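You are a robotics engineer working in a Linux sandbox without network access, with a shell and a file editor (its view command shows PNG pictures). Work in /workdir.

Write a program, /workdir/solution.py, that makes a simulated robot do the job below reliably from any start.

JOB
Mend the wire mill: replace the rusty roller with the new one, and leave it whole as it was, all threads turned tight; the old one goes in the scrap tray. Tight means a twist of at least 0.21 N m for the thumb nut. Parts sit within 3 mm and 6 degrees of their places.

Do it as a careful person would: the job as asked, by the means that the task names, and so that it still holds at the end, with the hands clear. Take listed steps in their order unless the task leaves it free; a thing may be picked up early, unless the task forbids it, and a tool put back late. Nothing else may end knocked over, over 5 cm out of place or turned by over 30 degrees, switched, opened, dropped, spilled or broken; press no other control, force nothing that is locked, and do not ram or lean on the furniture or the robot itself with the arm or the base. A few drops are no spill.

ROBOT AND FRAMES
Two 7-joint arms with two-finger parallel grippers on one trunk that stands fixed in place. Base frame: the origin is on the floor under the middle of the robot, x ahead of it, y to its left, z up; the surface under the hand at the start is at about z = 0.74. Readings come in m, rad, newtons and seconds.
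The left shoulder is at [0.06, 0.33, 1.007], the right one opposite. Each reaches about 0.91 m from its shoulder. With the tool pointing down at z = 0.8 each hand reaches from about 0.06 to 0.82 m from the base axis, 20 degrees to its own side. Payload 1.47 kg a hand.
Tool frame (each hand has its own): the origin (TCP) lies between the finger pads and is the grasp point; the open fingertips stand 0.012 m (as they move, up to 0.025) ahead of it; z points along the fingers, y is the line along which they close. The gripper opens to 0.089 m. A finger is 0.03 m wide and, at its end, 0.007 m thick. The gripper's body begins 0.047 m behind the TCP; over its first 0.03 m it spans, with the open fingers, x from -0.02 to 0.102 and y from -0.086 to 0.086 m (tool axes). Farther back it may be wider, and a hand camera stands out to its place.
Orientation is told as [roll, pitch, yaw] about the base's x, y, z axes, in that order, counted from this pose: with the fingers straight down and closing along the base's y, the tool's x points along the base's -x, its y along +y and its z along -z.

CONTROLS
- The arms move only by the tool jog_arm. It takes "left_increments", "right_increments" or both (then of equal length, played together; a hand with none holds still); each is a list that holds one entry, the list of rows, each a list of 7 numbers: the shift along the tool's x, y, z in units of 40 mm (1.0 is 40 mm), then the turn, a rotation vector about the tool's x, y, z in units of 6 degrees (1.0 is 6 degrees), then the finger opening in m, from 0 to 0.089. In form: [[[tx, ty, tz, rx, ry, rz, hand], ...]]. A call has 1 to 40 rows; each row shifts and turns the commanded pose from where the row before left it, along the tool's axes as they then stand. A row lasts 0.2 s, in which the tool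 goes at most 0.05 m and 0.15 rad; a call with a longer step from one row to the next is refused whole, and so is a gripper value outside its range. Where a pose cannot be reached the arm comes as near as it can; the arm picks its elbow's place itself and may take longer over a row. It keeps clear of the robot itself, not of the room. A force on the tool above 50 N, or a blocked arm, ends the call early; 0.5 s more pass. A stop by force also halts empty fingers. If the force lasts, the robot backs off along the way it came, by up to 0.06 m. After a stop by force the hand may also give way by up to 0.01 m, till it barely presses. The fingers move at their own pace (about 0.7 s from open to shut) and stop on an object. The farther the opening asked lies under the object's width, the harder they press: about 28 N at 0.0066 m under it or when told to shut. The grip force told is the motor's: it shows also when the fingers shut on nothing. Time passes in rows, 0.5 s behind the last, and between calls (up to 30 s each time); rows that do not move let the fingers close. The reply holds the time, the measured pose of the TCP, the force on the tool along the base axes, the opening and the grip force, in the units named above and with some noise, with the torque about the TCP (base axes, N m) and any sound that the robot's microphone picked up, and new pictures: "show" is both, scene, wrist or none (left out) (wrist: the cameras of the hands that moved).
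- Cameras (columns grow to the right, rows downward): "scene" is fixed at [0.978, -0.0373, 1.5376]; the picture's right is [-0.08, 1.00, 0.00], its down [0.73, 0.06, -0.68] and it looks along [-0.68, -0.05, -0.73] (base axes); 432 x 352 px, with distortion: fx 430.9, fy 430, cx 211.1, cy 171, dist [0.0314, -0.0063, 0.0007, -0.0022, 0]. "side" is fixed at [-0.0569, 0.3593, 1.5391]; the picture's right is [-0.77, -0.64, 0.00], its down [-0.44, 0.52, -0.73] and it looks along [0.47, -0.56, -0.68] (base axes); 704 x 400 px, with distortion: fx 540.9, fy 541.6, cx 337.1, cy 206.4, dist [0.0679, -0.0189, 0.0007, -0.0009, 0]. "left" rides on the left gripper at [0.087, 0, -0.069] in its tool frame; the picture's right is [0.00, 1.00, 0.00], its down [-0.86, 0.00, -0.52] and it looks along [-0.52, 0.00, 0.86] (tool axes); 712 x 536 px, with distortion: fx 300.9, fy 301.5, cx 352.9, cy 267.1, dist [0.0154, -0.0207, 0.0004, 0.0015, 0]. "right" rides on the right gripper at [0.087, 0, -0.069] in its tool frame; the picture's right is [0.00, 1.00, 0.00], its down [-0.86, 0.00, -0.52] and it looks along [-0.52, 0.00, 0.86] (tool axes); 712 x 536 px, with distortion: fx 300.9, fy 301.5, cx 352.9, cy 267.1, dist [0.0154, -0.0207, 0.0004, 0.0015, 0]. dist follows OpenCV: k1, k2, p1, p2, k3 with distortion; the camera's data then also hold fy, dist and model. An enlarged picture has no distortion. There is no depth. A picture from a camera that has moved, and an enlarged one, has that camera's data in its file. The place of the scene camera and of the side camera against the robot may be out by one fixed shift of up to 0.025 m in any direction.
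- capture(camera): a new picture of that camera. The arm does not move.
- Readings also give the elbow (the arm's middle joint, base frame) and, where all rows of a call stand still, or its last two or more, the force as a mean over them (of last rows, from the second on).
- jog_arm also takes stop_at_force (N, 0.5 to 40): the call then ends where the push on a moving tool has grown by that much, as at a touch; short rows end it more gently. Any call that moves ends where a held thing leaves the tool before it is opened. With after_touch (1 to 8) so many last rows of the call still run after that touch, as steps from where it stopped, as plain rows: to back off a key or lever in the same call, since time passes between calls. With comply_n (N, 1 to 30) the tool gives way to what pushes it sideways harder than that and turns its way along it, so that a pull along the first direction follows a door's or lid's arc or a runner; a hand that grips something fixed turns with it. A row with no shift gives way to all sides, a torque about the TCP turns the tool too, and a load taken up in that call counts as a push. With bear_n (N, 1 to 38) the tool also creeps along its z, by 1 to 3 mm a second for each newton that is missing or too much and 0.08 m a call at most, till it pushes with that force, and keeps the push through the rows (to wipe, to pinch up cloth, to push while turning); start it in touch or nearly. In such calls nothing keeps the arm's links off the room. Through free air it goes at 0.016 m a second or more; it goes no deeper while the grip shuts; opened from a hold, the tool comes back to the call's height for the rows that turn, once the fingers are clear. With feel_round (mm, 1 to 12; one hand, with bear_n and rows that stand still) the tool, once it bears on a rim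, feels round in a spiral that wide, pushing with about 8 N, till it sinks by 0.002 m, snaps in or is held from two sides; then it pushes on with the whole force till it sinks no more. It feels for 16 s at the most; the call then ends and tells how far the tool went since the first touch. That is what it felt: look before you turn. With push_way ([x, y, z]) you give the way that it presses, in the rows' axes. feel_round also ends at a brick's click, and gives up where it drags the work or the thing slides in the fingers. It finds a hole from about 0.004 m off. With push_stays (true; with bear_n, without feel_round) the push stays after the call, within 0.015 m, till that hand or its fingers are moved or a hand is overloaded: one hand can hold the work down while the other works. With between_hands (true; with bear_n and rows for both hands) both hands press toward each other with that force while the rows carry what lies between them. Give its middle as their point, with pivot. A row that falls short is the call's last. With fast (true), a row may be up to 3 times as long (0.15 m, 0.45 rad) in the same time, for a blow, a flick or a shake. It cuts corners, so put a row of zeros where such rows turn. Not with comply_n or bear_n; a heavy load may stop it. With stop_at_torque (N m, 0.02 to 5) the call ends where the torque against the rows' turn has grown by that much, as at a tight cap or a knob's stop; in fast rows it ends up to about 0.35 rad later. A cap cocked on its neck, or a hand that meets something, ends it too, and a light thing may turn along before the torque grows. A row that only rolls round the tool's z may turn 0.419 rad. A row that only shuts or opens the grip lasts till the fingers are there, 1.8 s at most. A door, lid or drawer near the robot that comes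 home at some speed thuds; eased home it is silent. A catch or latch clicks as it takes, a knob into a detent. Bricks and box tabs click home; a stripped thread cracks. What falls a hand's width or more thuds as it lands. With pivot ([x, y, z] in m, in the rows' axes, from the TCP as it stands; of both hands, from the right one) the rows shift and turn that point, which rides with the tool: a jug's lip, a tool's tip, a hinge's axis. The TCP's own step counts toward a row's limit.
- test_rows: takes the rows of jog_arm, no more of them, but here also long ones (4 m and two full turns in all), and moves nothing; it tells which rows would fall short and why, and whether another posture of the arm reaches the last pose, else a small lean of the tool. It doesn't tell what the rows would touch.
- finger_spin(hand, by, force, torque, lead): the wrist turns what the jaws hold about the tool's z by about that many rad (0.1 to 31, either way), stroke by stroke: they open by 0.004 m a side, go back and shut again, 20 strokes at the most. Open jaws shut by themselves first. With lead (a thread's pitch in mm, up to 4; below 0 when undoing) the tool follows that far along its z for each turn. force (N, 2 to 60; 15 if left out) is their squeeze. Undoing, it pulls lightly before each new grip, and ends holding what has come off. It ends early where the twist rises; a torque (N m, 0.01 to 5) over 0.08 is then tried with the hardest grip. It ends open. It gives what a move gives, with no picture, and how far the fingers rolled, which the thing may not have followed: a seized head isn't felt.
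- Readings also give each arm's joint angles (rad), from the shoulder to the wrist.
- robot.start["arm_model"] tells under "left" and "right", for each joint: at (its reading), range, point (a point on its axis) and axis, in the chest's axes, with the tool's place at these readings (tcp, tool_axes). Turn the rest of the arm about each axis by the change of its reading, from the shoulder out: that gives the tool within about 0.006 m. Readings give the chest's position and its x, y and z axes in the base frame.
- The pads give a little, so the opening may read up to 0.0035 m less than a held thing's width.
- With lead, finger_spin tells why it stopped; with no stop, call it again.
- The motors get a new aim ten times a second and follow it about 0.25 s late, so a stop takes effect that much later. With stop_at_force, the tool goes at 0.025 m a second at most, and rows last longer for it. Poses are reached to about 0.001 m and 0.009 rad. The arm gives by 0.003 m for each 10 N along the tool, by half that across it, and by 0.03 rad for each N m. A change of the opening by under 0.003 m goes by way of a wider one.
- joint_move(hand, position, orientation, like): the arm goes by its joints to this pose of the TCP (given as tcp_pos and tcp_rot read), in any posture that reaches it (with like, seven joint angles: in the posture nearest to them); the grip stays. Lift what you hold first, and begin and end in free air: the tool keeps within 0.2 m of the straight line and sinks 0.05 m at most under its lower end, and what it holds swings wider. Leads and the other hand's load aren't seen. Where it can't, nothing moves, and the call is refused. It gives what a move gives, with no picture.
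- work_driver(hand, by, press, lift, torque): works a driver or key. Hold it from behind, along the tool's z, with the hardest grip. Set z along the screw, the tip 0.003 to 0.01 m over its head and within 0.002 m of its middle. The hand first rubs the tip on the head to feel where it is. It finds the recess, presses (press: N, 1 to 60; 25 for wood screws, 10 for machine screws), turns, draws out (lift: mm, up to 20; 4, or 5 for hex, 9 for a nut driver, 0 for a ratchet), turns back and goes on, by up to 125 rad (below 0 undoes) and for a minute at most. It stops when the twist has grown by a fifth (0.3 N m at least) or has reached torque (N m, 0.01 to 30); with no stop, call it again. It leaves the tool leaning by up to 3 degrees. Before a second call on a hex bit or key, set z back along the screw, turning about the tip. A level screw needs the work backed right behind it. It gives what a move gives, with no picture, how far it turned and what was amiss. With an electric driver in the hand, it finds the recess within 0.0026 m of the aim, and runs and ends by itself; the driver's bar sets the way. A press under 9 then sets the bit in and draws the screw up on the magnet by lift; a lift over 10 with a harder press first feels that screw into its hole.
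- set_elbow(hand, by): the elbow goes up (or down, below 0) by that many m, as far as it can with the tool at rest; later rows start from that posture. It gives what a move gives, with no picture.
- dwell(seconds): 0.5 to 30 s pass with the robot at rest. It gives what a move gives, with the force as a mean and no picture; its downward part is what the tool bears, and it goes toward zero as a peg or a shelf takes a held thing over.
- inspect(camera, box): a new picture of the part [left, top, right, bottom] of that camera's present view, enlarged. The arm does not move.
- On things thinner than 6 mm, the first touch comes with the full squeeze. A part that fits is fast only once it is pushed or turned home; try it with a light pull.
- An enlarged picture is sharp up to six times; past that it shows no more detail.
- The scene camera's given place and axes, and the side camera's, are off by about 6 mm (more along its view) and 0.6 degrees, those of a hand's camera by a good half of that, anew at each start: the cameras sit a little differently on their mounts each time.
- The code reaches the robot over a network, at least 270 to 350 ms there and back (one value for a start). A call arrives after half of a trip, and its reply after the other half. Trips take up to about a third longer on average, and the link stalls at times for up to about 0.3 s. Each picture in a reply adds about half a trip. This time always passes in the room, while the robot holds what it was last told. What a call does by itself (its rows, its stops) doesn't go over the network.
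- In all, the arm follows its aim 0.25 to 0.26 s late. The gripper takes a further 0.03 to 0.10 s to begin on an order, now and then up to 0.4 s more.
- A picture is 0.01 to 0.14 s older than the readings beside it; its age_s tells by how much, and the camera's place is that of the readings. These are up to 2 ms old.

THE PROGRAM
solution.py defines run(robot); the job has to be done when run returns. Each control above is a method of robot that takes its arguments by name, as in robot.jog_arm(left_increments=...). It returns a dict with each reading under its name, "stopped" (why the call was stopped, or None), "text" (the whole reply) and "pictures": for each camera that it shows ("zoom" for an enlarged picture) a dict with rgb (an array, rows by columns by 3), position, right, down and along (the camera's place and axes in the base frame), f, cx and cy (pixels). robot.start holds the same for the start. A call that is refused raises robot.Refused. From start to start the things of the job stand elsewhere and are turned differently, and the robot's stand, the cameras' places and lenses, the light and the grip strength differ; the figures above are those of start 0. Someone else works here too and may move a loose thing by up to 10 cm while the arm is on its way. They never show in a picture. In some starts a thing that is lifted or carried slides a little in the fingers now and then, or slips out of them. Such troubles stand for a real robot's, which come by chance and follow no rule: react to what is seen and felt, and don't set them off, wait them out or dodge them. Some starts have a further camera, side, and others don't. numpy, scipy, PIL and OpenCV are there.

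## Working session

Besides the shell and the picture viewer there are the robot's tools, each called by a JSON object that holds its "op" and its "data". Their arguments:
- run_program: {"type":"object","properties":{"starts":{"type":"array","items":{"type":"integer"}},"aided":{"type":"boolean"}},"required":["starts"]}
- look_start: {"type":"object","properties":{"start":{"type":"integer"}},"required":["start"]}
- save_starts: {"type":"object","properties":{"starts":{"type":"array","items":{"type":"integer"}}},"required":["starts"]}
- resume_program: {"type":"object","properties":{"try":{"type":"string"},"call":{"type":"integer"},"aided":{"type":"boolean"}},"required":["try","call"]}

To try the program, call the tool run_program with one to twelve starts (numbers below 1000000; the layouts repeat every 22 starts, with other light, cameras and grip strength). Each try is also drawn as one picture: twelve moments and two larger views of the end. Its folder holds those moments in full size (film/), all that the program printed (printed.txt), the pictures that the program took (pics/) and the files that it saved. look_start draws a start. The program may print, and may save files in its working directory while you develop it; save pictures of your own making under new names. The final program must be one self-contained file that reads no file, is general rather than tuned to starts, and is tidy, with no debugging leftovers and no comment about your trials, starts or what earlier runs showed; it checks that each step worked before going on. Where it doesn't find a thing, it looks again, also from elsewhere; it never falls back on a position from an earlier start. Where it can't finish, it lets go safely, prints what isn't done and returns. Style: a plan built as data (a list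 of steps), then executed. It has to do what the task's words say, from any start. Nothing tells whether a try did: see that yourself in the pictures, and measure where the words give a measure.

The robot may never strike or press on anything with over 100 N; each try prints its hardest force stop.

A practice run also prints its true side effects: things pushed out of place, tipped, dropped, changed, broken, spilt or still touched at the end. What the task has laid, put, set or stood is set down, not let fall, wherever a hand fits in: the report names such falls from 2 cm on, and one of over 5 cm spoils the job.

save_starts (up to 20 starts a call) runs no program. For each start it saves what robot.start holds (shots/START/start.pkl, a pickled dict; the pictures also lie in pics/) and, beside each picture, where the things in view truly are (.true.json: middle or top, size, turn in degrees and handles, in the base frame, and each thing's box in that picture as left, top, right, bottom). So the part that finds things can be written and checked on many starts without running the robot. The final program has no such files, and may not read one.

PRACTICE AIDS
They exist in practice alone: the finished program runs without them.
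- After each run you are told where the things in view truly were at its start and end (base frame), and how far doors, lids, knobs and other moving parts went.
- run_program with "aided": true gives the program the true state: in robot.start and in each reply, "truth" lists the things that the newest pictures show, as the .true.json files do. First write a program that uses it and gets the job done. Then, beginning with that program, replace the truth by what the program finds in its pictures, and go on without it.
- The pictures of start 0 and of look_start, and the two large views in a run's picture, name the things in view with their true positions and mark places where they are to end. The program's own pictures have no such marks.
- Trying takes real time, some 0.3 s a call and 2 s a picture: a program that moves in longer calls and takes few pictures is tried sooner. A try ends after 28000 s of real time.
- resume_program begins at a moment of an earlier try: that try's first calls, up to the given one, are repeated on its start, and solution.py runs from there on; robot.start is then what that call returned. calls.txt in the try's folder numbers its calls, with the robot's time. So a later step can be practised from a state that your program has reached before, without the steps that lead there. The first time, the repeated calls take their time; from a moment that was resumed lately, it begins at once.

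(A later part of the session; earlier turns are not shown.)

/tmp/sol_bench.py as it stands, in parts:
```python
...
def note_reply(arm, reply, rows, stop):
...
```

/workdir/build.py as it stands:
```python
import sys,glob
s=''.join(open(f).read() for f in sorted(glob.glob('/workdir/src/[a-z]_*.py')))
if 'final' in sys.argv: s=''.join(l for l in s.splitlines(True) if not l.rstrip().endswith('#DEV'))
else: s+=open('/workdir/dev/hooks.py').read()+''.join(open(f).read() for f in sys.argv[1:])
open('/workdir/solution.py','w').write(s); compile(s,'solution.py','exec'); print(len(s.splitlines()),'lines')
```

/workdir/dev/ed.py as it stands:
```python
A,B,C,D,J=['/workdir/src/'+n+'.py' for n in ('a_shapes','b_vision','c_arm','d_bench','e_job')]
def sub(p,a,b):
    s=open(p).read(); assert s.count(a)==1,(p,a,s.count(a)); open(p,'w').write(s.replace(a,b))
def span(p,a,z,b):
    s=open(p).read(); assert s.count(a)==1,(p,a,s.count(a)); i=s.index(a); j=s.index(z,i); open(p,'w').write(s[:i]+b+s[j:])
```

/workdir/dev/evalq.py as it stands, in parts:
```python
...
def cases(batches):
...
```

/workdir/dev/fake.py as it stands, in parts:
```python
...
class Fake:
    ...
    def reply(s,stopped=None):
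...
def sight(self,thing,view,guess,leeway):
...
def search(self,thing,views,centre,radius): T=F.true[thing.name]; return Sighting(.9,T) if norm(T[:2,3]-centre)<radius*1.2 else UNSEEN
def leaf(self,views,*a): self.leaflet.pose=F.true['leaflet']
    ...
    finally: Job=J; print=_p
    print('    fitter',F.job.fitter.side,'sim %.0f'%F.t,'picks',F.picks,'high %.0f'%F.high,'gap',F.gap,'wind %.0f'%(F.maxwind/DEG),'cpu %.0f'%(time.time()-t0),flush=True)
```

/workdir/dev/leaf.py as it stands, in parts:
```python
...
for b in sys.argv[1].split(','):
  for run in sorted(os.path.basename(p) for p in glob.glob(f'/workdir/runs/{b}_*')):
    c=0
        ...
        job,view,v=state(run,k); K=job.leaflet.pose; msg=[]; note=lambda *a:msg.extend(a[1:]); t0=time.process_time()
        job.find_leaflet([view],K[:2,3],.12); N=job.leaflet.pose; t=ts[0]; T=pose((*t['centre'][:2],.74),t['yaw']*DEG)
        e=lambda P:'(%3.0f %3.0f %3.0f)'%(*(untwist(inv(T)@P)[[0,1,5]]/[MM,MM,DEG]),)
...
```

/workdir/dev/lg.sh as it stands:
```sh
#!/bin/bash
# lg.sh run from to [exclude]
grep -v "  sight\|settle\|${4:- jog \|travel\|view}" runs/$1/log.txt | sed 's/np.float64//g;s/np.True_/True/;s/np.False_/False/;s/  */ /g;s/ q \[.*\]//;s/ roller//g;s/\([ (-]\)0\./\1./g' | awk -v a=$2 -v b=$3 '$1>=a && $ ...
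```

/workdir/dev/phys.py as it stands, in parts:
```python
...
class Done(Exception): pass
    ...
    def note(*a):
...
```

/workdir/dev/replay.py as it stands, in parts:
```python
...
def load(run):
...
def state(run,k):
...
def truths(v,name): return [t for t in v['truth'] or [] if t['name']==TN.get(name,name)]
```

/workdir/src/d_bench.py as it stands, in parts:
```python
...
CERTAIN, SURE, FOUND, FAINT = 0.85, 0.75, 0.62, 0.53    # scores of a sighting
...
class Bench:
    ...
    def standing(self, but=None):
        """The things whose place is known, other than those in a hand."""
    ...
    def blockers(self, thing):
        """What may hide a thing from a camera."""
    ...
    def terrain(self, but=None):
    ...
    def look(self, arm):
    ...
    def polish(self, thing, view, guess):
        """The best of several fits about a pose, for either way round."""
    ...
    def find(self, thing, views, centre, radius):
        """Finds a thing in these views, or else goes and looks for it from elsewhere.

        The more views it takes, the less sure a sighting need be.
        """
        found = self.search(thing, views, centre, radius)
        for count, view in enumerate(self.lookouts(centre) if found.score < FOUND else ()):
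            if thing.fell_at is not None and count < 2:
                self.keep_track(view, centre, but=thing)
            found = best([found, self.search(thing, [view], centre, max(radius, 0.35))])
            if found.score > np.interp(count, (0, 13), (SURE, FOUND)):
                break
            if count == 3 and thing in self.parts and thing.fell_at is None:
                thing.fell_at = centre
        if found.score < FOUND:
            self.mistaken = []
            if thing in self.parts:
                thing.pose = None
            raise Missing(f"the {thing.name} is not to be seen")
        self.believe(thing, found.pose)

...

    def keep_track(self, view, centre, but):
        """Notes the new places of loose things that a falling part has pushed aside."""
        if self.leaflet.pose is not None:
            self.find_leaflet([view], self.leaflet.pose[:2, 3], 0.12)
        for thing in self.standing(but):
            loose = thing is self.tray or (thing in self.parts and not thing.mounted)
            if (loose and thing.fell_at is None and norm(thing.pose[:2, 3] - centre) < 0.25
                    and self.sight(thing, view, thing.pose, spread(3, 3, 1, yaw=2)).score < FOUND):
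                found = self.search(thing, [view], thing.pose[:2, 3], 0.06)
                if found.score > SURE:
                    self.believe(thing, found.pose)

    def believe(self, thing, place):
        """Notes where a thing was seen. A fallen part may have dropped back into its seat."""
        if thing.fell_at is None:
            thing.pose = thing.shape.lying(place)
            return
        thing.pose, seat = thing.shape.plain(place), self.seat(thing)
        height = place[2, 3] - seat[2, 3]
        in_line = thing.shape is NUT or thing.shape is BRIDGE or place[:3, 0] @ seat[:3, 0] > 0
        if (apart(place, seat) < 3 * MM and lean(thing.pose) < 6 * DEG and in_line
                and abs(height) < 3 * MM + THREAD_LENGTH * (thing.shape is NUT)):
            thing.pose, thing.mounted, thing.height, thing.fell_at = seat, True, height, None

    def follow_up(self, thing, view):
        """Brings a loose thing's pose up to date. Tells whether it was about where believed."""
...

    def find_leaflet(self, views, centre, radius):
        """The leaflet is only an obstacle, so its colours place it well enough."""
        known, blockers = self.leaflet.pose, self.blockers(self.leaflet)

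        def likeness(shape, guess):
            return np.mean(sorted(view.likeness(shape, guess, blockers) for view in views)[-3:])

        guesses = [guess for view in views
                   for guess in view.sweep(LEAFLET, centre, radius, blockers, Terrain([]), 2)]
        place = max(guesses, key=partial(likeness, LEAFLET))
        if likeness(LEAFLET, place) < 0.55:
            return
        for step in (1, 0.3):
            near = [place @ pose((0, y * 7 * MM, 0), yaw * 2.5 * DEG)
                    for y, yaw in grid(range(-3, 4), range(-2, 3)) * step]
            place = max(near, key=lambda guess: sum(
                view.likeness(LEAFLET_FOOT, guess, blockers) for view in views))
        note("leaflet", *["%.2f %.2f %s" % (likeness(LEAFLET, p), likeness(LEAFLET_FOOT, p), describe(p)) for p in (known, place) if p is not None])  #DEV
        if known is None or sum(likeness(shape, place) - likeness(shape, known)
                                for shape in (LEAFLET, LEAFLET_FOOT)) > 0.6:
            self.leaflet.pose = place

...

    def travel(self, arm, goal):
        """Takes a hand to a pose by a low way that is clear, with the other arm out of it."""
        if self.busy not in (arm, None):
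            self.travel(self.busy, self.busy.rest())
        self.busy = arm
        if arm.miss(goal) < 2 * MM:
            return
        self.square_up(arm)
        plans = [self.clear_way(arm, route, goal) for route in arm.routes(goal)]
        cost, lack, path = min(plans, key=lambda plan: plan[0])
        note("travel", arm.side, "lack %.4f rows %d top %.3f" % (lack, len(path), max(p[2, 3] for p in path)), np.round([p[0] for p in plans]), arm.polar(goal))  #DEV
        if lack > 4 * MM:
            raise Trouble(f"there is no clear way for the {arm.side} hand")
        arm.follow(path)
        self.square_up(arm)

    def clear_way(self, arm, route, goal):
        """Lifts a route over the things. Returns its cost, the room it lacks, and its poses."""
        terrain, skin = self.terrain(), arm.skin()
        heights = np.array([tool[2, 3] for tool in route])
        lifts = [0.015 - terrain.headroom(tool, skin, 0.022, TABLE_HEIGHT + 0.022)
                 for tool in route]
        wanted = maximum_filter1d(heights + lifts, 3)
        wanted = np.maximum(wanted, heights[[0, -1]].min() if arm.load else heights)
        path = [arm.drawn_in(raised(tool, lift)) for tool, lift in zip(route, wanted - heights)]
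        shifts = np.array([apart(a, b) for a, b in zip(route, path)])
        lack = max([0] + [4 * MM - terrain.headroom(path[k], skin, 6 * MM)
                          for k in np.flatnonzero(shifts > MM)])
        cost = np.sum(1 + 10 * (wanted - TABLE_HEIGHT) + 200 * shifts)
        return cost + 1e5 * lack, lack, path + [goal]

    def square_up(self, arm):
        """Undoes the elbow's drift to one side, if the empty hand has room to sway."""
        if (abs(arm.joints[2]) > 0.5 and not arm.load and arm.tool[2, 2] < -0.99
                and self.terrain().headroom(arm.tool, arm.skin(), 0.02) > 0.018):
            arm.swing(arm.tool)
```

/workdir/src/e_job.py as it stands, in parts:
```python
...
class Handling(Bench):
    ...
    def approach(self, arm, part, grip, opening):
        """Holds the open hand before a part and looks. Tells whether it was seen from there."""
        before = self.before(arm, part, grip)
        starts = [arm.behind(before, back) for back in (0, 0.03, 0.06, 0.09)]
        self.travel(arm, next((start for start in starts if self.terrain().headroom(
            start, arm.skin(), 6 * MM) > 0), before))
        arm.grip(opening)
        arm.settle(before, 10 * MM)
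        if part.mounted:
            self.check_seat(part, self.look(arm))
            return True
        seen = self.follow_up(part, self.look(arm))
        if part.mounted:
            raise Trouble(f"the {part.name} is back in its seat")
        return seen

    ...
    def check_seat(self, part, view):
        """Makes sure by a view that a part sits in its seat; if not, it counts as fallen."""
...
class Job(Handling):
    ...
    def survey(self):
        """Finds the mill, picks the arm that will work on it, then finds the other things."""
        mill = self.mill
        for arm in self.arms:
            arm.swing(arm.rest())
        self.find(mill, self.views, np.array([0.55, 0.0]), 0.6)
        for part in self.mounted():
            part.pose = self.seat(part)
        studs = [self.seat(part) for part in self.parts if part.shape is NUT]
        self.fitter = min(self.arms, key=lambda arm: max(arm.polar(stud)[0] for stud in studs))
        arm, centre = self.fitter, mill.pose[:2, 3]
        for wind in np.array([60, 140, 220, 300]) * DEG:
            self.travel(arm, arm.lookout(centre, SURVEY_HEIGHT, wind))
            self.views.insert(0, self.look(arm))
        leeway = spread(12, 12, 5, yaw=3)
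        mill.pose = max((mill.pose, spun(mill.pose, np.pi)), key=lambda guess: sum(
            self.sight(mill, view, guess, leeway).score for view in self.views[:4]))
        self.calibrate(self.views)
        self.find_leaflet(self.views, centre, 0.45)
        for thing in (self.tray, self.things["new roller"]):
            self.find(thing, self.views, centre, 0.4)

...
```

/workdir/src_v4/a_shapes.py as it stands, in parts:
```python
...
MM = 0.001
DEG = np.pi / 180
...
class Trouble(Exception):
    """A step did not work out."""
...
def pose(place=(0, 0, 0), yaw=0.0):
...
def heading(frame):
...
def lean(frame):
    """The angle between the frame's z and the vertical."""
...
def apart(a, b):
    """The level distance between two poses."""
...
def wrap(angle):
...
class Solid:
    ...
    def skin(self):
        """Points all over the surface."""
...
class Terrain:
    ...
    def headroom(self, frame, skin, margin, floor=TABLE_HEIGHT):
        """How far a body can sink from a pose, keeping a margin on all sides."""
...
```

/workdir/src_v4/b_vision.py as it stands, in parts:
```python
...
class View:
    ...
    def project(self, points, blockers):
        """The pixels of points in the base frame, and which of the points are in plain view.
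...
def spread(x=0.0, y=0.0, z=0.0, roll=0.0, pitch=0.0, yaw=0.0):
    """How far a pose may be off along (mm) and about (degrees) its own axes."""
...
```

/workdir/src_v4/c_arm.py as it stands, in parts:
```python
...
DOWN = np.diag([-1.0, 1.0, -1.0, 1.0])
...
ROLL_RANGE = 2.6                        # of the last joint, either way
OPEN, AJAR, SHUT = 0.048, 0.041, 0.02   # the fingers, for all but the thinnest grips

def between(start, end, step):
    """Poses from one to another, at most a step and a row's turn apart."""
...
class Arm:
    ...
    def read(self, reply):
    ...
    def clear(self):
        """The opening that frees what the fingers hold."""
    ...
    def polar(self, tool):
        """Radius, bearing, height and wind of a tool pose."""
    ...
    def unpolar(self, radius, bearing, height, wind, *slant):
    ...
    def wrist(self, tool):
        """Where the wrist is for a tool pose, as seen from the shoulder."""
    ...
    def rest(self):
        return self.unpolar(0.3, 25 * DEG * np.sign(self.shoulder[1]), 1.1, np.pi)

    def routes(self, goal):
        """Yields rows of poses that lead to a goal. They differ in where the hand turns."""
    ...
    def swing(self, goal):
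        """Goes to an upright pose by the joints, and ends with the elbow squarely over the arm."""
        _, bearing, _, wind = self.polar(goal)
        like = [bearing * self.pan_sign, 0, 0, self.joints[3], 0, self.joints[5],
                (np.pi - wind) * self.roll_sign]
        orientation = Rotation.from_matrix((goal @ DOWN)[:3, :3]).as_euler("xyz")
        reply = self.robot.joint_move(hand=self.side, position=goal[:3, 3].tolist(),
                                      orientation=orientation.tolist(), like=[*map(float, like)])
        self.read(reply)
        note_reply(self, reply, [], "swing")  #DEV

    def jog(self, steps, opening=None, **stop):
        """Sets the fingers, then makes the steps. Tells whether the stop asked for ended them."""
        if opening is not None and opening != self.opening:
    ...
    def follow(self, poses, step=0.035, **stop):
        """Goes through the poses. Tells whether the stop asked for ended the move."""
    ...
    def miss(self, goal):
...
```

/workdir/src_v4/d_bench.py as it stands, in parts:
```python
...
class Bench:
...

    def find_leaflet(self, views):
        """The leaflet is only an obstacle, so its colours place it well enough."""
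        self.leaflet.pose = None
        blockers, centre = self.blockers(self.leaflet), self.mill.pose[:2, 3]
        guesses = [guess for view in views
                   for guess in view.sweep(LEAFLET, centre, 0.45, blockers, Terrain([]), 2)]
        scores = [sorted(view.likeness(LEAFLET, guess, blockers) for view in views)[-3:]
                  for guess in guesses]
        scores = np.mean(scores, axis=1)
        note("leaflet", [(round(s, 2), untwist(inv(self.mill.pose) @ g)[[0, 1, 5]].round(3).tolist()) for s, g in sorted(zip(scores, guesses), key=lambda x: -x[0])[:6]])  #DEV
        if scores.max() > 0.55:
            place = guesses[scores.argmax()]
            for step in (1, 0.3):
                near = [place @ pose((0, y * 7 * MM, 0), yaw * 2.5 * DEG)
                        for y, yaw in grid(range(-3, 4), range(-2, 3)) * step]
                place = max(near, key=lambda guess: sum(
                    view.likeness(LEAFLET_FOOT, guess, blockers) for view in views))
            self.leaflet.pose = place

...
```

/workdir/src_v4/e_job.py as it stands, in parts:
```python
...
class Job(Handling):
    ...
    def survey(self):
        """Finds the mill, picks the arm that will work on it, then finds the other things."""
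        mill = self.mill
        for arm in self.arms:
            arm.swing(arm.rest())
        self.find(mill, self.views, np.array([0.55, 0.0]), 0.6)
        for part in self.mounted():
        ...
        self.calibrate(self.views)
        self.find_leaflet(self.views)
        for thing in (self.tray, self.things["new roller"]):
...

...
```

```bash
cd /workdir && cat > /tmp/e5.py <<'EOF'
exec(open('/workdir/dev/ed.py').read())
span(D,'    def travel(self, arm, goal):','    def clear_way','''    def travel(self, arm, goal):
        """Takes a hand to a pose, with the other arm out of its way."""
        if self.busy not in (arm, None):
            self.travel(self.busy, self.busy.rest())
        self.busy = arm
        if arm.miss(goal) > 2 * MM:
            self.square_up(arm)
            self.move(arm, goal, arm.routes(goal))
            if self.square_up(arm):
                self.move(arm, goal, arm.routes(goal))

    def move(self, arm, goal, routes):
        """Follows the best of these routes, as low as is clear."""
        plans = [self.clear_way(arm, route, goal) for route in routes]
        cost, lack, path = min(plans, key=lambda plan: plan[0])
        note("travel", arm.side, "lack %.4f rows %d top %.3f" % (lack, len(path), max(p[2, 3] for p in path)), np.round([p[0] for p in plans]), arm.polar(goal))  #DEV
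        if lack > 4 * MM:
            raise Trouble(f"there is no clear way for the {arm.side} hand")
        arm.follow(path)

''')
s=open(D).read(); s=s[:s.index('    def square_up')]+'''    def square_up(self, arm):
        """Undoes the drift of an empty arm's elbow and wrist. Tells whether it left its place.

        The hand sways as the joints swing back, so for a wide swing it first goes high up.
        """
        here, drift = arm.tool, max(abs(arm.joints[2]), abs(arm.joints[4]))
        slant, sway = lean(here @ DOWN), max(0.02, 0.035 * drift ** 2)
        if arm.load or drift < 0.5:
            return False
        if drift > 1.1 + slant:
            note("wide swing", arm.side, arm.joints)  #DEV
            _, bearing, _, wind = arm.polar(here)
            high = arm.unpolar(0.35, bearing, REST_HEIGHT, wind)
            self.move(arm, high, [between(here, high, 0.025)])
            arm.swing(arm.rest())
            return True
        if slant < 8 * DEG and self.terrain().headroom(here, arm.skin(), sway) > 0.9 * sway:
            arm.swing(here)
        return False
'''; open(D,'w').write(s)
sub(C,"25 * DEG * np.sign(self.shoulder[1]), 1.1, np.pi)","25 * DEG * np.sign(self.shoulder[1]), REST_HEIGHT, np.pi)")
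sub(C,"OPEN, AJAR, SHUT =","REST_HEIGHT = 1.1\nOPEN, AJAR, SHUT =")
sub(C,'''        note_reply(self, reply, [], "swing")  #DEV
''','''        note_reply(self, reply, [], "swing")  #DEV
        if reply["stopped"]:
            raise Trouble(f"the {self.side} arm was stopped: {reply['stopped']}")
''')
EOF
python3 /tmp/e5.py; python3 build.py; grep -h " swing " runs/02[6-8]*/log.txt | grep -c "stopped"; grep "DROPPED\|TROUBLE" runs/028_start58/log.txt | cut -c1-60 | head -8;  W=150 dev/lg.sh 028_start58 560 1400 "jog \|travel\|fallen\|search" | head -50
```

```text
2221 lines
1
 246.7 #93 DROPPED other nut [0.5596, 0.2914, 0.8117]
 251.4 #94 TROUBLE unscrew the other nut the other nut slipp
 294.1 #108 DROPPED bridge [0.562, 0.0875, 0.8071]
 299.1 #109 TROUBLE lift off the bridge the bridge slipped o
 375.3 #143 DROPPED rusty roller [0.5528, 0.1167, 0.892]
 380.0 #144 TROUBLE lay the rusty roller in the scrap tray t
 825.1 #226 TROUBLE lay the rusty roller in the scrap tray t
1141.1 #285 TROUBLE lay the rusty roller in the scrap tray t
 581.1 #179 view right 19
 614.4 #189 truth mill bridge (.522, .05, .748) -39.0 0
 614.4 #189 truth rusty (.527, .088, .755) -39.0 79
 614.4 #189 view right 20
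 614.4 #189 way rusty ('right', 'cost 7.01', True, (.036), '(.5025 .0935 .7744 y141 p-0 r-25)')
 641.6 #192 view right 21
 641.6 #192 way rusty None
 641.6 #192 drag rusty left cost 2.08 (.5236 .0925 .7950 y60 p-0 r0) [-.046 .019 . ]
 677.2 #195 view left 22
 707.3 #205 truth rusty (.526, .088, .755) -39.0 79
 707.3 #205 view left 23
 707.3 #205 way rusty None
 707.3 #205 drag rusty right cost 2.67 (.5244 .0904 .7923 y-15 p-0 r0) [-.046 .019 . ]
 744.7 #209 view right 24
 786.4 #218 truth mill bridge (.522, .05, .748) -38.0 0
 786.4 #218 truth rusty (.511, .099, .755) -38.0 79
 786.4 #218 view right 25
 786.4 #218 way rusty None
 786.4 #218 way grooved ('right', 'cost 5.66', False, (.047), '(.5426 -.0002 .7718 y135 p-0 r0)')
 815.0 #222 view right 26
 815.0 #222 way grooved ('right', 'cost 4.58', False, (.047), '(.5386 -.0047 .7718 y141 p0 r0)')
 825.1 #226 TROUBLE lay the rusty in the scrap tray the fingers met something on their way to the grooved
 825.1 #226 ===== lay the rusty in the scrap tray
 825.1 #226 way rusty None
 825.1 #226 drag rusty left cost 1.42 (.5085 .0999 .7940 y-165 p-0 r0) [-.05 . . ]
 848.7 #229 view left 27
 882.8 #239 truth mill bridge (.521, .049, .748) -38.0 0
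 882.8 #239 view left 28
 882.8 #239 way rusty None
 882.8 #239 drag rusty left cost 1.57 (.5069 .1013 .7933 y120 p-0 r0) [-.05 . . ]
 908.6 #241 view left 29
 941.9 #250 truth mill bridge (.521, .049, .748) -37.0 0
 941.9 #250 truth rusty (.51, .1, .755) -37.0 79
 941.9 #250 view left 30
 941.9 #250 way rusty ('right', 'cost 5.41', True, (.047), '(.4945 .1032 .7752 y-39 p0 r17)')
 967.1 #253 view right 31
 967.1 #253 way rusty None
 967.1 #253 drag rusty right cost 1.69 (.5069 .1010 .7939 y-90 p-0 r0) [-.05 . . ]
1001.5 #256 view right 32
1042.1 #266 truth rusty (.509, .101, .755) -37.0 79
1042.1 #266 view right 33
1042.1 #266 way rusty None
1042.1 #266 drag rusty right cost 2.42 (.5018 .0979 .7974 y-120 p40 r0) [-.05 . . ]
1075.1 #268 view right 34
1096.7 #278 truth rusty (.511, .105, .755) -37.0 96
1096.7 #278 view right 35
1096.7 #278 way rusty ('right', 'cost 4.65', True, (.047), '(.4938 .1087 .7738 y-37 p-0 r21)')
1118.6 #281 view right 36
1118.6 #281 way rusty ('right', 'cost 4.00', True, (.047), '(.4958 .1058 .7738 y-37 p0 r21)')
1141.1 #285 TROUBLE lay the rusty in the scrap tray the fingers met something on their way to the rusty
```

```bash
cd /workdir && OMP_NUM_THREADS=1 python3 dev/full.py 028_start58:20:rusty 028_start58:26:groov 028_start58:30:rusty 028_start58:36:rusty;  W=170 dev/lg.sh 028_start58 1118 1200 "travel\|fallen\|search" | sed 's/stopped in.*/STOP/' | head -24; W=170 dev/lg.sh 028_start58 815 826 "travel\|fallen\|search" | sed 's/stopped in.*/STOP/'
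```

```text
1118.6 #280 jog r 1 [0.4777, .0874, .8441] [ 20.8 . -37. ] F [-.8, .3, .9] Tz .01 w .0476 .1 
1118.6 #281 view right 36
1118.6 #281 way rusty ('right', 'cost 4.00', True, (.047), '(.4958 .1058 .7738 y-37 p0 r21)')
1134.6 #282 jog r 1 [0.4795, .0848, .8441] [ 20.8 . -36.9] F [-.7, .3, .1] Tz -.03 w .0476 .1 
1136.9 #283 jog r 7 {'stop_at_force': 5} [0.486, .0938, .8162] [ 20.8 . -37.5] F [0.7, -.9, -.4] Tz .03 w .0476 .0 
1139.5 #284 jog r 10 {'stop_at_force': 5} [0.4925, .1012, .788] [ 20.4 -.4 -37.4] F [0.5, .3, .6] Tz -.03 w .0476 .0 STOP
1141.1 #285 jog r 3 [0.4837, .0896, .8257] [ 20.1 -.2 -37.4] F [1.3, .9, -.4] Tz .03 w .0476 .1 
1141.1 #285 TROUBLE lay the rusty in the scrap tray the fingers met something on their way to the rusty
1141.1 #285 ===== lay the rusty in the scrap tray
1141.1 #285 way rusty ('right', 'cost 5.29', True, (.047), '(.4958 .1058 .7738 y143 p-0 r-21)')
1148.9 #286 jog r 28 [0.4794, .0863, .8426] [-20.9 .1 142.9] F [-.2, -.4, .9] Tz -.02 w .0476 .0 
1148.9 #287 view right 37
1148.9 #287 way rusty ('right', 'cost 4.08', True, (.047), '(.4957 .1099 .7739 y143 p-0 r-21)')
1160.3 #288 jog r 1 [0.4797, .0875, .8434] [-21. -.1 143.3] F [1.4, -.3, -.6] Tz .02 w .0476 .1 
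1162.6 #289 jog r 7 {'stop_at_force': 5} [0.4866, .0968, .8161] [-21. -.2 143.3] F [0.0, .1, .1] Tz -.01 w .0476 .3 
1165.2 #290 jog r 10 {'stop_at_force': 5} [0.4926, .1057, .7883] [-21.4 .1 143.3] F [-.8, -.7, .1] Tz .02 w .0476 .2 STOP
1166.6 #291 jog r 3 [0.4831, .0941, .8242] [-21.4 .1 143.3] F [1.2, -.5, .0] Tz -.01 w .0476 .1 
1166.6 #291 TROUBLE lay the rusty in the scrap tray the fingers met something on their way to the rusty
1166.6 #291 ===== lay the rusty in the scrap tray
1166.6 #291 way rusty ('right', 'cost 7.26', True, (.047), '(.4893 .1146 .7739 y-37 p0 r21)')
1174.8 #292 jog r 28 [0.4741, .0936, .8445] [ 21.3 . -36.3] F [-.1, .2, -.2] Tz .0 w .0476 .1 
1174.8 #293 view right 38
1174.8 #293 way rusty ('right', 'cost 6.78', True, (.047), '(.4893 .1109 .7738 y-37 p0 r21)')
1192.7 #294 jog r 1 [0.4735, .0891, .843] [ 20.7 -.2 -37.2] F [-.5, .1, .0] Tz .01 w .0476 .1 
 815.0 #221 jog r 1 [0.5442, -.0004, .8465] [ .2 .2 135.3] F [-.9, .1, -.1] Tz .02 w .047 .0 
 815.0 #222 view right 26
 815.0 #222 way grooved ('right', 'cost 4.58', False, (.047), '(.5386 -.0047 .7718 y141 p0 r0)')
 818.8 #223 jog r 1 [0.5383, -.0046, .8467] [ -.1 -.2 141.3] F [-.3, .0, -.7] Tz .05 w .047 .1 
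 820.9 #224 jog r 6 {'stop_at_force': 5} [0.5388, -.0051, .8164] [ -.1 -.2 141.2] F [-.2, -.3, .1] Tz .01 w .047 .0 
 823.7 #225 jog r 9 {'stop_at_force': 5} [0.5392, -.0048, .779] [ -.1 .2 141.2] F [1.3, .5, .4] Tz .02 w .047 .3 STOP
 825.1 #226 jog r 3 [0.5388, -.0046, .8176] [ -.1 .2 141.2] F [-.3, -.7, -.3] Tz .01 w .047 .1 
 825.1 #226 TROUBLE lay the rusty in the scrap tray the fingers met something on their way to the grooved
 825.1 #226 ===== lay the rusty in the scrap tray
 825.1 #226 way rusty None
 825.1 #226 drag rusty left cost 1.42 (.5085 .0999 .7940 y-165 p-0 r0) [-.05 . . ]
```

View /workdir/v/a.png

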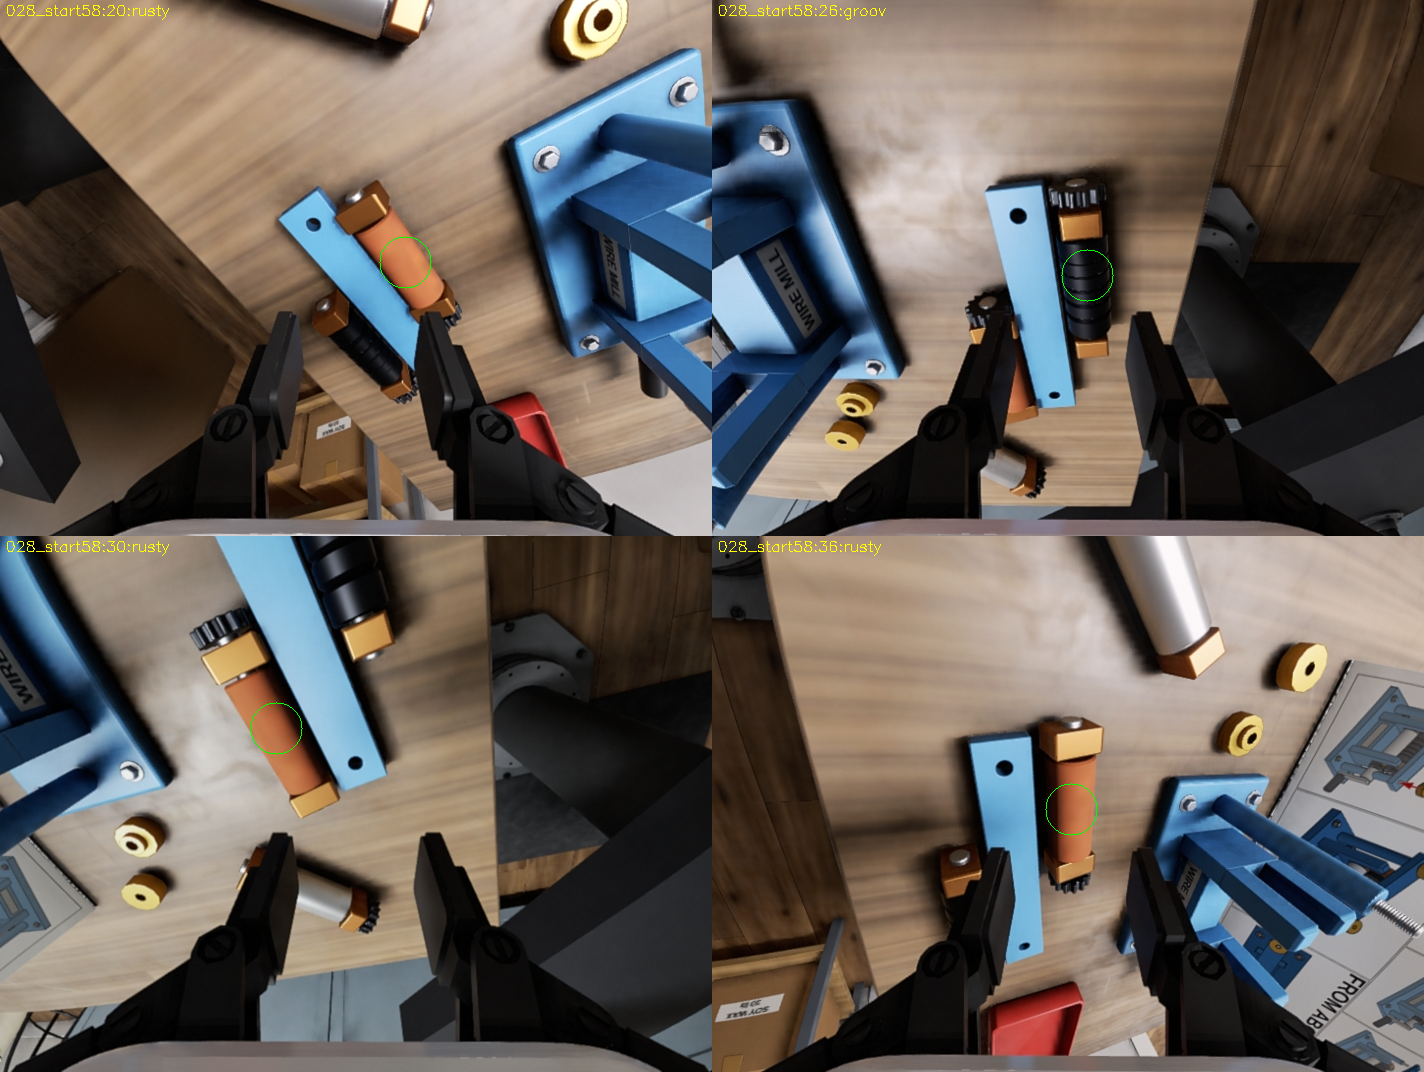

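```bash
cd /workdir && cat > /tmp/q.py <<'EOF'
exec(open('/workdir/dev/cases.py').read())
for k in (14,15,16,17,18,20,26,30,36):
    job,view,v=state('028_start58',k); o=[]
    for n in ('bridge','grooved roller'):
        t=job.things[n]; ts=truths(v,n)
        if t.pose is None: continue
        s=job.sight(t,view,t.pose,spread(3,3,1,yaw=2)); p=job.polish(t,view,t.pose); f=job.search(t,[view],t.pose[:2,3],.06)
        e=lambda P:'-' if P is None or not ts else '%.0f/%.0f'%(norm(P[:2,3]-ts[0]['centre'][:2])*1e3,abs(wrap(2*(heading(P)-ts[0]['yaw']*DEG)))/2/DEG)
        o.append('%s f%d err %s sight %.2f %s pol %.2f %s search %.2f %s'%(n[:5],t.fell_at is not None,e(t.pose),s.score,e(s.pose),p.score,e(p.pose),f.score,e(f.pose)))
    print(k,'z%.2f'%v['tool'][2,3],' | '.join(o))
EOF
OMP_NUM_THREADS=1 python3 /tmp/q.py
```

```text
14 z0.85 bridg f1 err 56/6 sight 0.00 58/7 pol 0.00 - search 0.87 1/0 | groov f0 err 11/7 sight 0.28 13/10 pol 0.45 4/5 search 0.69 4/0
15 z0.87 bridg f1 err 56/6 sight 0.00 57/7 pol 0.00 - search 0.97 1/0 | groov f0 err 11/7 sight 0.58 7/6 pol 0.62 6/6 search 0.77 4/0
16 z0.86 bridg f1 err 56/6 sight 0.00 57/7 pol 0.00 - search 0.78 15/0 | groov f0 err 11/7 sight 0.31 7/6 pol 0.35 6/5 search 0.71 4/0
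17 z0.87 bridg f1 err 56/6 sight 0.00 56/6 pol 0.00 - search 1.00 1/0 | groov f0 err 11/7 sight 0.51 8/8 pol 0.53 6/5 search 0.76 4/0
18 z0.86 bridg f1 err 56/6 sight 0.00 59/6 pol 0.00 - search 1.01 1/0 | groov f0 err 11/7 sight 0.48 8/8 pol 0.67 4/2 search 0.71 4/1
20 z0.86 bridg f1 err 57/7 sight 0.00 58/7 pol 0.00 - search 0.75 125/6 | groov f0 err 11/7 sight 0.52 8/9 pol 0.60 6/4 search 0.79 5/0
26 z0.85 bridg f1 err 57/8 sight 0.00 57/8 pol 0.00 - search 0.98 2/0 | groov f0 err 11/7 sight 0.56 8/5 pol 0.74 5/1 search 0.76 5/0
30 z0.86 bridg f1 err 59/9 sight 0.00 56/8 pol 0.00 - search 0.50 71/85 | groov f0 err 5/1 sight 0.66 4/0 pol 0.64 4/1 search 0.69 4/0
36 z0.84 bridg f1 err 59/9 sight 0.00 58/9 pol 0.00 - search 1.02 2/0 | groov f0 err 5/1 sight 0.00 3/0 pol 0.00 4/0 search 0.00 -
```

```bash
cd /workdir && cat > /tmp/e6.py <<'EOF'
exec(open('/workdir/dev/ed.py').read())
span(D,'    def keep_track(self','    def believe(self','''    def keep_track(self, view, centre, radius, but):
        """Notes the new places of the loose things near a fall, which may have been pushed."""
        for thing in self.standing(but):
            loose = thing is self.tray or (thing in self.parts and not thing.mounted)
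            _, shown = view.project(thing.pose[None, :3, 3] + (0, 0, 0.02), self.blockers(thing))
            if (loose and shown.all() and norm(thing.pose[:2, 3] - centre) < radius
                    and self.sight(thing, view, thing.pose, spread(3, 3, 1, yaw=2)).score < SURE):
                found = self.search(thing, [view], thing.pose[:2, 3], 0.07)
                if found.score > SURE and apart(found.pose, thing.pose) < 0.1:
                    self.believe(thing, found.pose)

''')
sub(D,'''                self.keep_track(view, centre, but=thing)
''','''                self.find_leaflet([view])
                self.keep_track(view, centre, 0.25, but=thing)
''')
sub(D,'def find_leaflet(self, views, centre, radius):','def find_leaflet(self, views):')
sub(D,'''        known, blockers = self.leaflet.pose, self.blockers(self.leaflet)
''','''        known, blockers = self.leaflet.pose, self.blockers(self.leaflet)
        centre, radius = (self.mill.pose[:2, 3], 0.45) if known is None else (known[:2, 3], 0.12)
''')
sub(J,'self.find_leaflet(self.views, centre, 0.45)','self.find_leaflet(self.views)')
sub(J,'''        if part.mounted:
            self.check_seat(part, self.look(arm))
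            return True
        seen = self.follow_up(part, self.look(arm))
        if part.mounted:
            raise Trouble(f"the {part.name} is back in its seat")
''','''        view = self.look(arm)
        if part.mounted:
            self.check_seat(part, view)
            return True
        seen = self.follow_up(part, view)
        if part.mounted:
            raise Trouble(f"the {part.name} is back in its seat")
        if part.fell_at is not None:
            self.keep_track(view, part.pose[:2, 3], 0.15, but=part)
''')
sub('/workdir/dev/leaf.py','job.find_leaflet([view],K[:2,3],.12)','job.find_leaflet([view])')
EOF
python3 /tmp/e6.py; python3 build.py; cat > dev/track.py <<'EOF'
"""track.py BATCHES HALF: neighbour updates on close views of fallen parts"""
exec(open('/workdir/dev/cases.py').read())
n=0; cpu=0
for b in sys.argv[1].split(','):
  for run in sorted(os.path.basename(p) for p in glob.glob(f'/workdir/runs/{b}_*')):
    c=0
    for k,v in enumerate(load(run)):
        near=[(norm(P[:2,3]-v['tool'][:2,3]),n_) for n_,(P,m,f) in v['things'].items() if P is not None and f is not None and not m]
        if v['load'] or not near or min(near)[0]>.08 or v['tool'][2,3]>1: continue
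        c+=1; n+=1
        if n%2!=int(sys.argv[2]) or c>14: continue
        job,view,v=state(run,k); part=job.things[min(near)[1]]; K={t.name:t.pose for t in job.things.values()}; t0=time.process_time()
        job.keep_track(view,part.pose[:2,3],.15,part); cpu+=time.process_time()-t0
        for t in job.things.values():
            if t.pose is not K[t.name]:
                ts=truths(v,t.name); e=lambda P:'%.0f'%min([norm(P[:2,3]-x['centre'][:2])*1e3 for x in ts] or [-1])
                print(run[1:].replace('start',''),k,t.name[:5],e(K[t.name]),'>',e(t.pose),end='; ',flush=True)
print('n',n,'cpu %.0f'%cpu)
EOF
export OMP_NUM_THREADS=1; (python3 dev/track.py 026,027,028 0 > /tmp/la.log 2>&1 & python3 dev/track.py 026,027,028 1 > /tmp/lb.log 2>&1; wait); tail -c 1500 /tmp/la.log /tmp/lb.log
```

```text
2225 lines
==> /tmp/la.log <==
28_54 14 scrap 14 > 1; 28_58 15 groov 11 > 4; 28_58 15 bridg 56 > 1; 28_58 17 groov 11 > 4; 28_58 17 bridg 56 > 1; 28_58 19 groov 11 > 4; 28_58 19 bridg 56 > 2; 28_58 23 bridg 57 > 1; 28_58 25 bridg 57 > 59; 28_58 28 bridg 59 > 1; n 293 cpu 97

==> /tmp/lb.log <==
28_54 17 scrap 14 > 1; 28_56 20 groov 6 > 6; 28_58 14 bridg 56 > 1; 28_58 18 bridg 56 > 1; 28_58 20 groov 11 > 5; 28_58 22 bridg 57 > 0; 28_58 24 groov 11 > 3; 28_58 24 bridg 57 > 2; 28_58 27 groov 5 > 4; 28_58 27 bridg 57 > 1; 28_58 27 other 1 > 0; n 293 cpu 99
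```

```bash
cd /workdir && grep "DROPPED\|TROUBLE" runs/028_start56/log.txt | cut -c1-100; T=$(grep "does not take" runs/028_start56/log.txt | awk '{print $1}'); W=150 dev/lg.sh 028_start56 $(python3 -c "print($T-190)") $T "jog \|travel\|fallen\|search\|view" | awk 'NR<=22'; grep "DROPPED\|TROUBLE" runs/028_start52/log.txt runs/028_start54/log.txt | sed 's/runs.028_start//;s/.log.txt//;s/TROUBLE.* the \(.*\) slipped.*/slip \1/' | cut -c1-70 | paste - -
```

```text
 370.9 #162 DROPPED new roller [0.4534, 0.0551, 0.9318]
 377.4 #163 TROUBLE put in the new roller the new roller slipped out of the left hand
 471.8 #180 TROUBLE put in the new roller the left arm fell short of its aim
 855.3 #405 TROUBLE screw on the crank-side nut the crank-side nut does not take to its thread
1008.9 #467 DROPPED crank-side nut [0.3022, 0.0024, 0.8049]
1011.8 #468 TROUBLE screw on the crank-side nut the crank-side nut slipped out of the left hand
1170.6 #536 DROPPED other nut [0.5407, 0.2365, 0.8047]
1173.8 #537 TROUBLE screw on the other nut the other nut slipped out of the left hand
 674.1 #278 truth thumb nut (.469, -.049, .912) -23.0 180
 674.1 #278 hold crank-side nut .94 [ 1.048 .043 21.005 -1.975 -.647 179.927]
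 682.7 #284 on stud [-.508 -.239 -4.538 .009 .059 .056]
 696.8 #288 truth thumb nut (.555, .275, .748) 107.0 0
 696.8 #288 truth thumb nut (.469, -.048, .913) -23.0 180
 696.8 #288 hold crank-side nut .96 [ .945 .058 21.139 -2.05 -.703 179.928]
 706.3 #296 truth thumb nut (.468, -.049, .911) -23.0 180
 706.3 #296 hold crank-side nut .97 [ .87 .046 21.175 -2.129 -.638 179.93 ]
 717.9 #306 truth thumb nut (.555, .275, .748) 107.0 0
 717.9 #306 truth thumb nut (.468, -.049, .913) -23.0 179
 717.9 #306 hold crank-side nut .94 [ .81 .072 21.276 -2.18 -.685 179.931]
 726.8 #313 truth thumb nut (.468, -.048, .913) -23.0 180
 726.8 #313 hold crank-side nut .95 [ .735 .073 21.296 -2.373 -.751 179.93 ]
 738.6 #323 truth thumb nut (.555, .275, .748) 107.0 0
 738.6 #323 truth thumb nut (.469, -.048, .912) -23.0 180
 738.6 #323 hold crank-side nut .96 [ .748 .072 21.378 -2.345 -.783 179.927]
 748.5 #331 truth thumb nut (.468, -.048, .911) -23.0 180
 748.5 #331 hold crank-side nut .96 [ .657 .087 21.443 -2.349 -.778 179.929]
 759.3 #340 truth thumb nut (.555, .275, .748) 107.0 0
 759.3 #340 truth thumb nut (.469, -.049, .912) -23.0 180
 759.3 #340 hold crank-side nut .94 [ .667 .066 21.471 -2.332 -.705 179.93 ]
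 770.0 #349 truth thumb nut (.468, -.049, .912) -23.0 180
52: 354.2 #158 DROPPED rusty roller [0.5042, 0.0371, 0.9345]	52: 357.4 #159 slip rusty roller
52: 435.3 #188 DROPPED new roller [0.6305, 0.1892, 0.8097]	52: 441.2 #189 slip new roller
52: 540.8 #222 slip grooved roller	52: 697.2 #268 slip grooved roller
52: 992.0 #381 DROPPED crank-side nut [0.5707, 0.1755, 0.9261]	52: 996.2 #382 slip crank-side nut
52:1277.4 #504 slip other nut	52:1374.5 #540 slip other nut
54: 139.1 #50 slip crank-side nut	54: 330.0 #129 DROPPED grooved roller [0.5155, 0.0135, 0.9339]
54: 333.9 #130 slip grooved roller	54: 637.4 #246 DROPPED bridge [0.3646, 0.0954, 0.8778]
54: 641.2 #247 slip bridge	54: 707.7 #280 slip bridge
54: 815.9 #333 DROPPED bridge [0.3886, 0.1279, 0.8594]	54: 820.6 #334 slip bridge
54:1013.0 #422 slip other nut	54:1150.2 #477 slip other nut
```

```bash
cd /workdir && ls && wc -l src/*.py solution.py && cat build.py && cat dev/pb.sh
```

```text
build.py
dev
e1.py
exp
lib0.py
mont.py
pics
runs
shots
solution.py
src
src_v1
src_v2
src_v3
src_v4
start0
v
   470 src/a_shapes.py
   286 src/b_vision.py
   224 src/c_arm.py
   413 src/d_bench.py
   772 src/e_job.py
  2225 solution.py
  4390 total
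import sys,glob
s=''.join(open(f).read() for f in sorted(glob.glob('/workdir/src/[a-z]_*.py')))
if 'final' in sys.argv: s=''.join(l for l in s.splitlines(True) if not l.rstrip().endswith('#DEV'))
else: s+=open('/workdir/dev/hooks.py').read()+''.join(open(f).read() for f in sys.argv[1:])
open('/workdir/solution.py','w').write(s); compile(s,'solution.py','exec'); print(len(s.splitlines()),'lines')
#!/bin/bash
# usage: pb.sh from to
export OMP_NUM_THREADS=1; cd /workdir
FK=/tmp/fk python3 dev/phys.py "range($1,$2,2)" > /tmp/pa.log 2>/tmp/pa.err &
FK=/tmp/fk2 python3 dev/phys.py "range($1+1,$2,2)" > /tmp/pb.log 2>/tmp/pb.err; wait
sort -n /tmp/pa.log /tmp/pb.log > /tmp/p.log
awk '{print $2}' /tmp/p.log | sort | uniq -c | tr '\n' ' '; echo; tail -n 4 /tmp/pa.err
```

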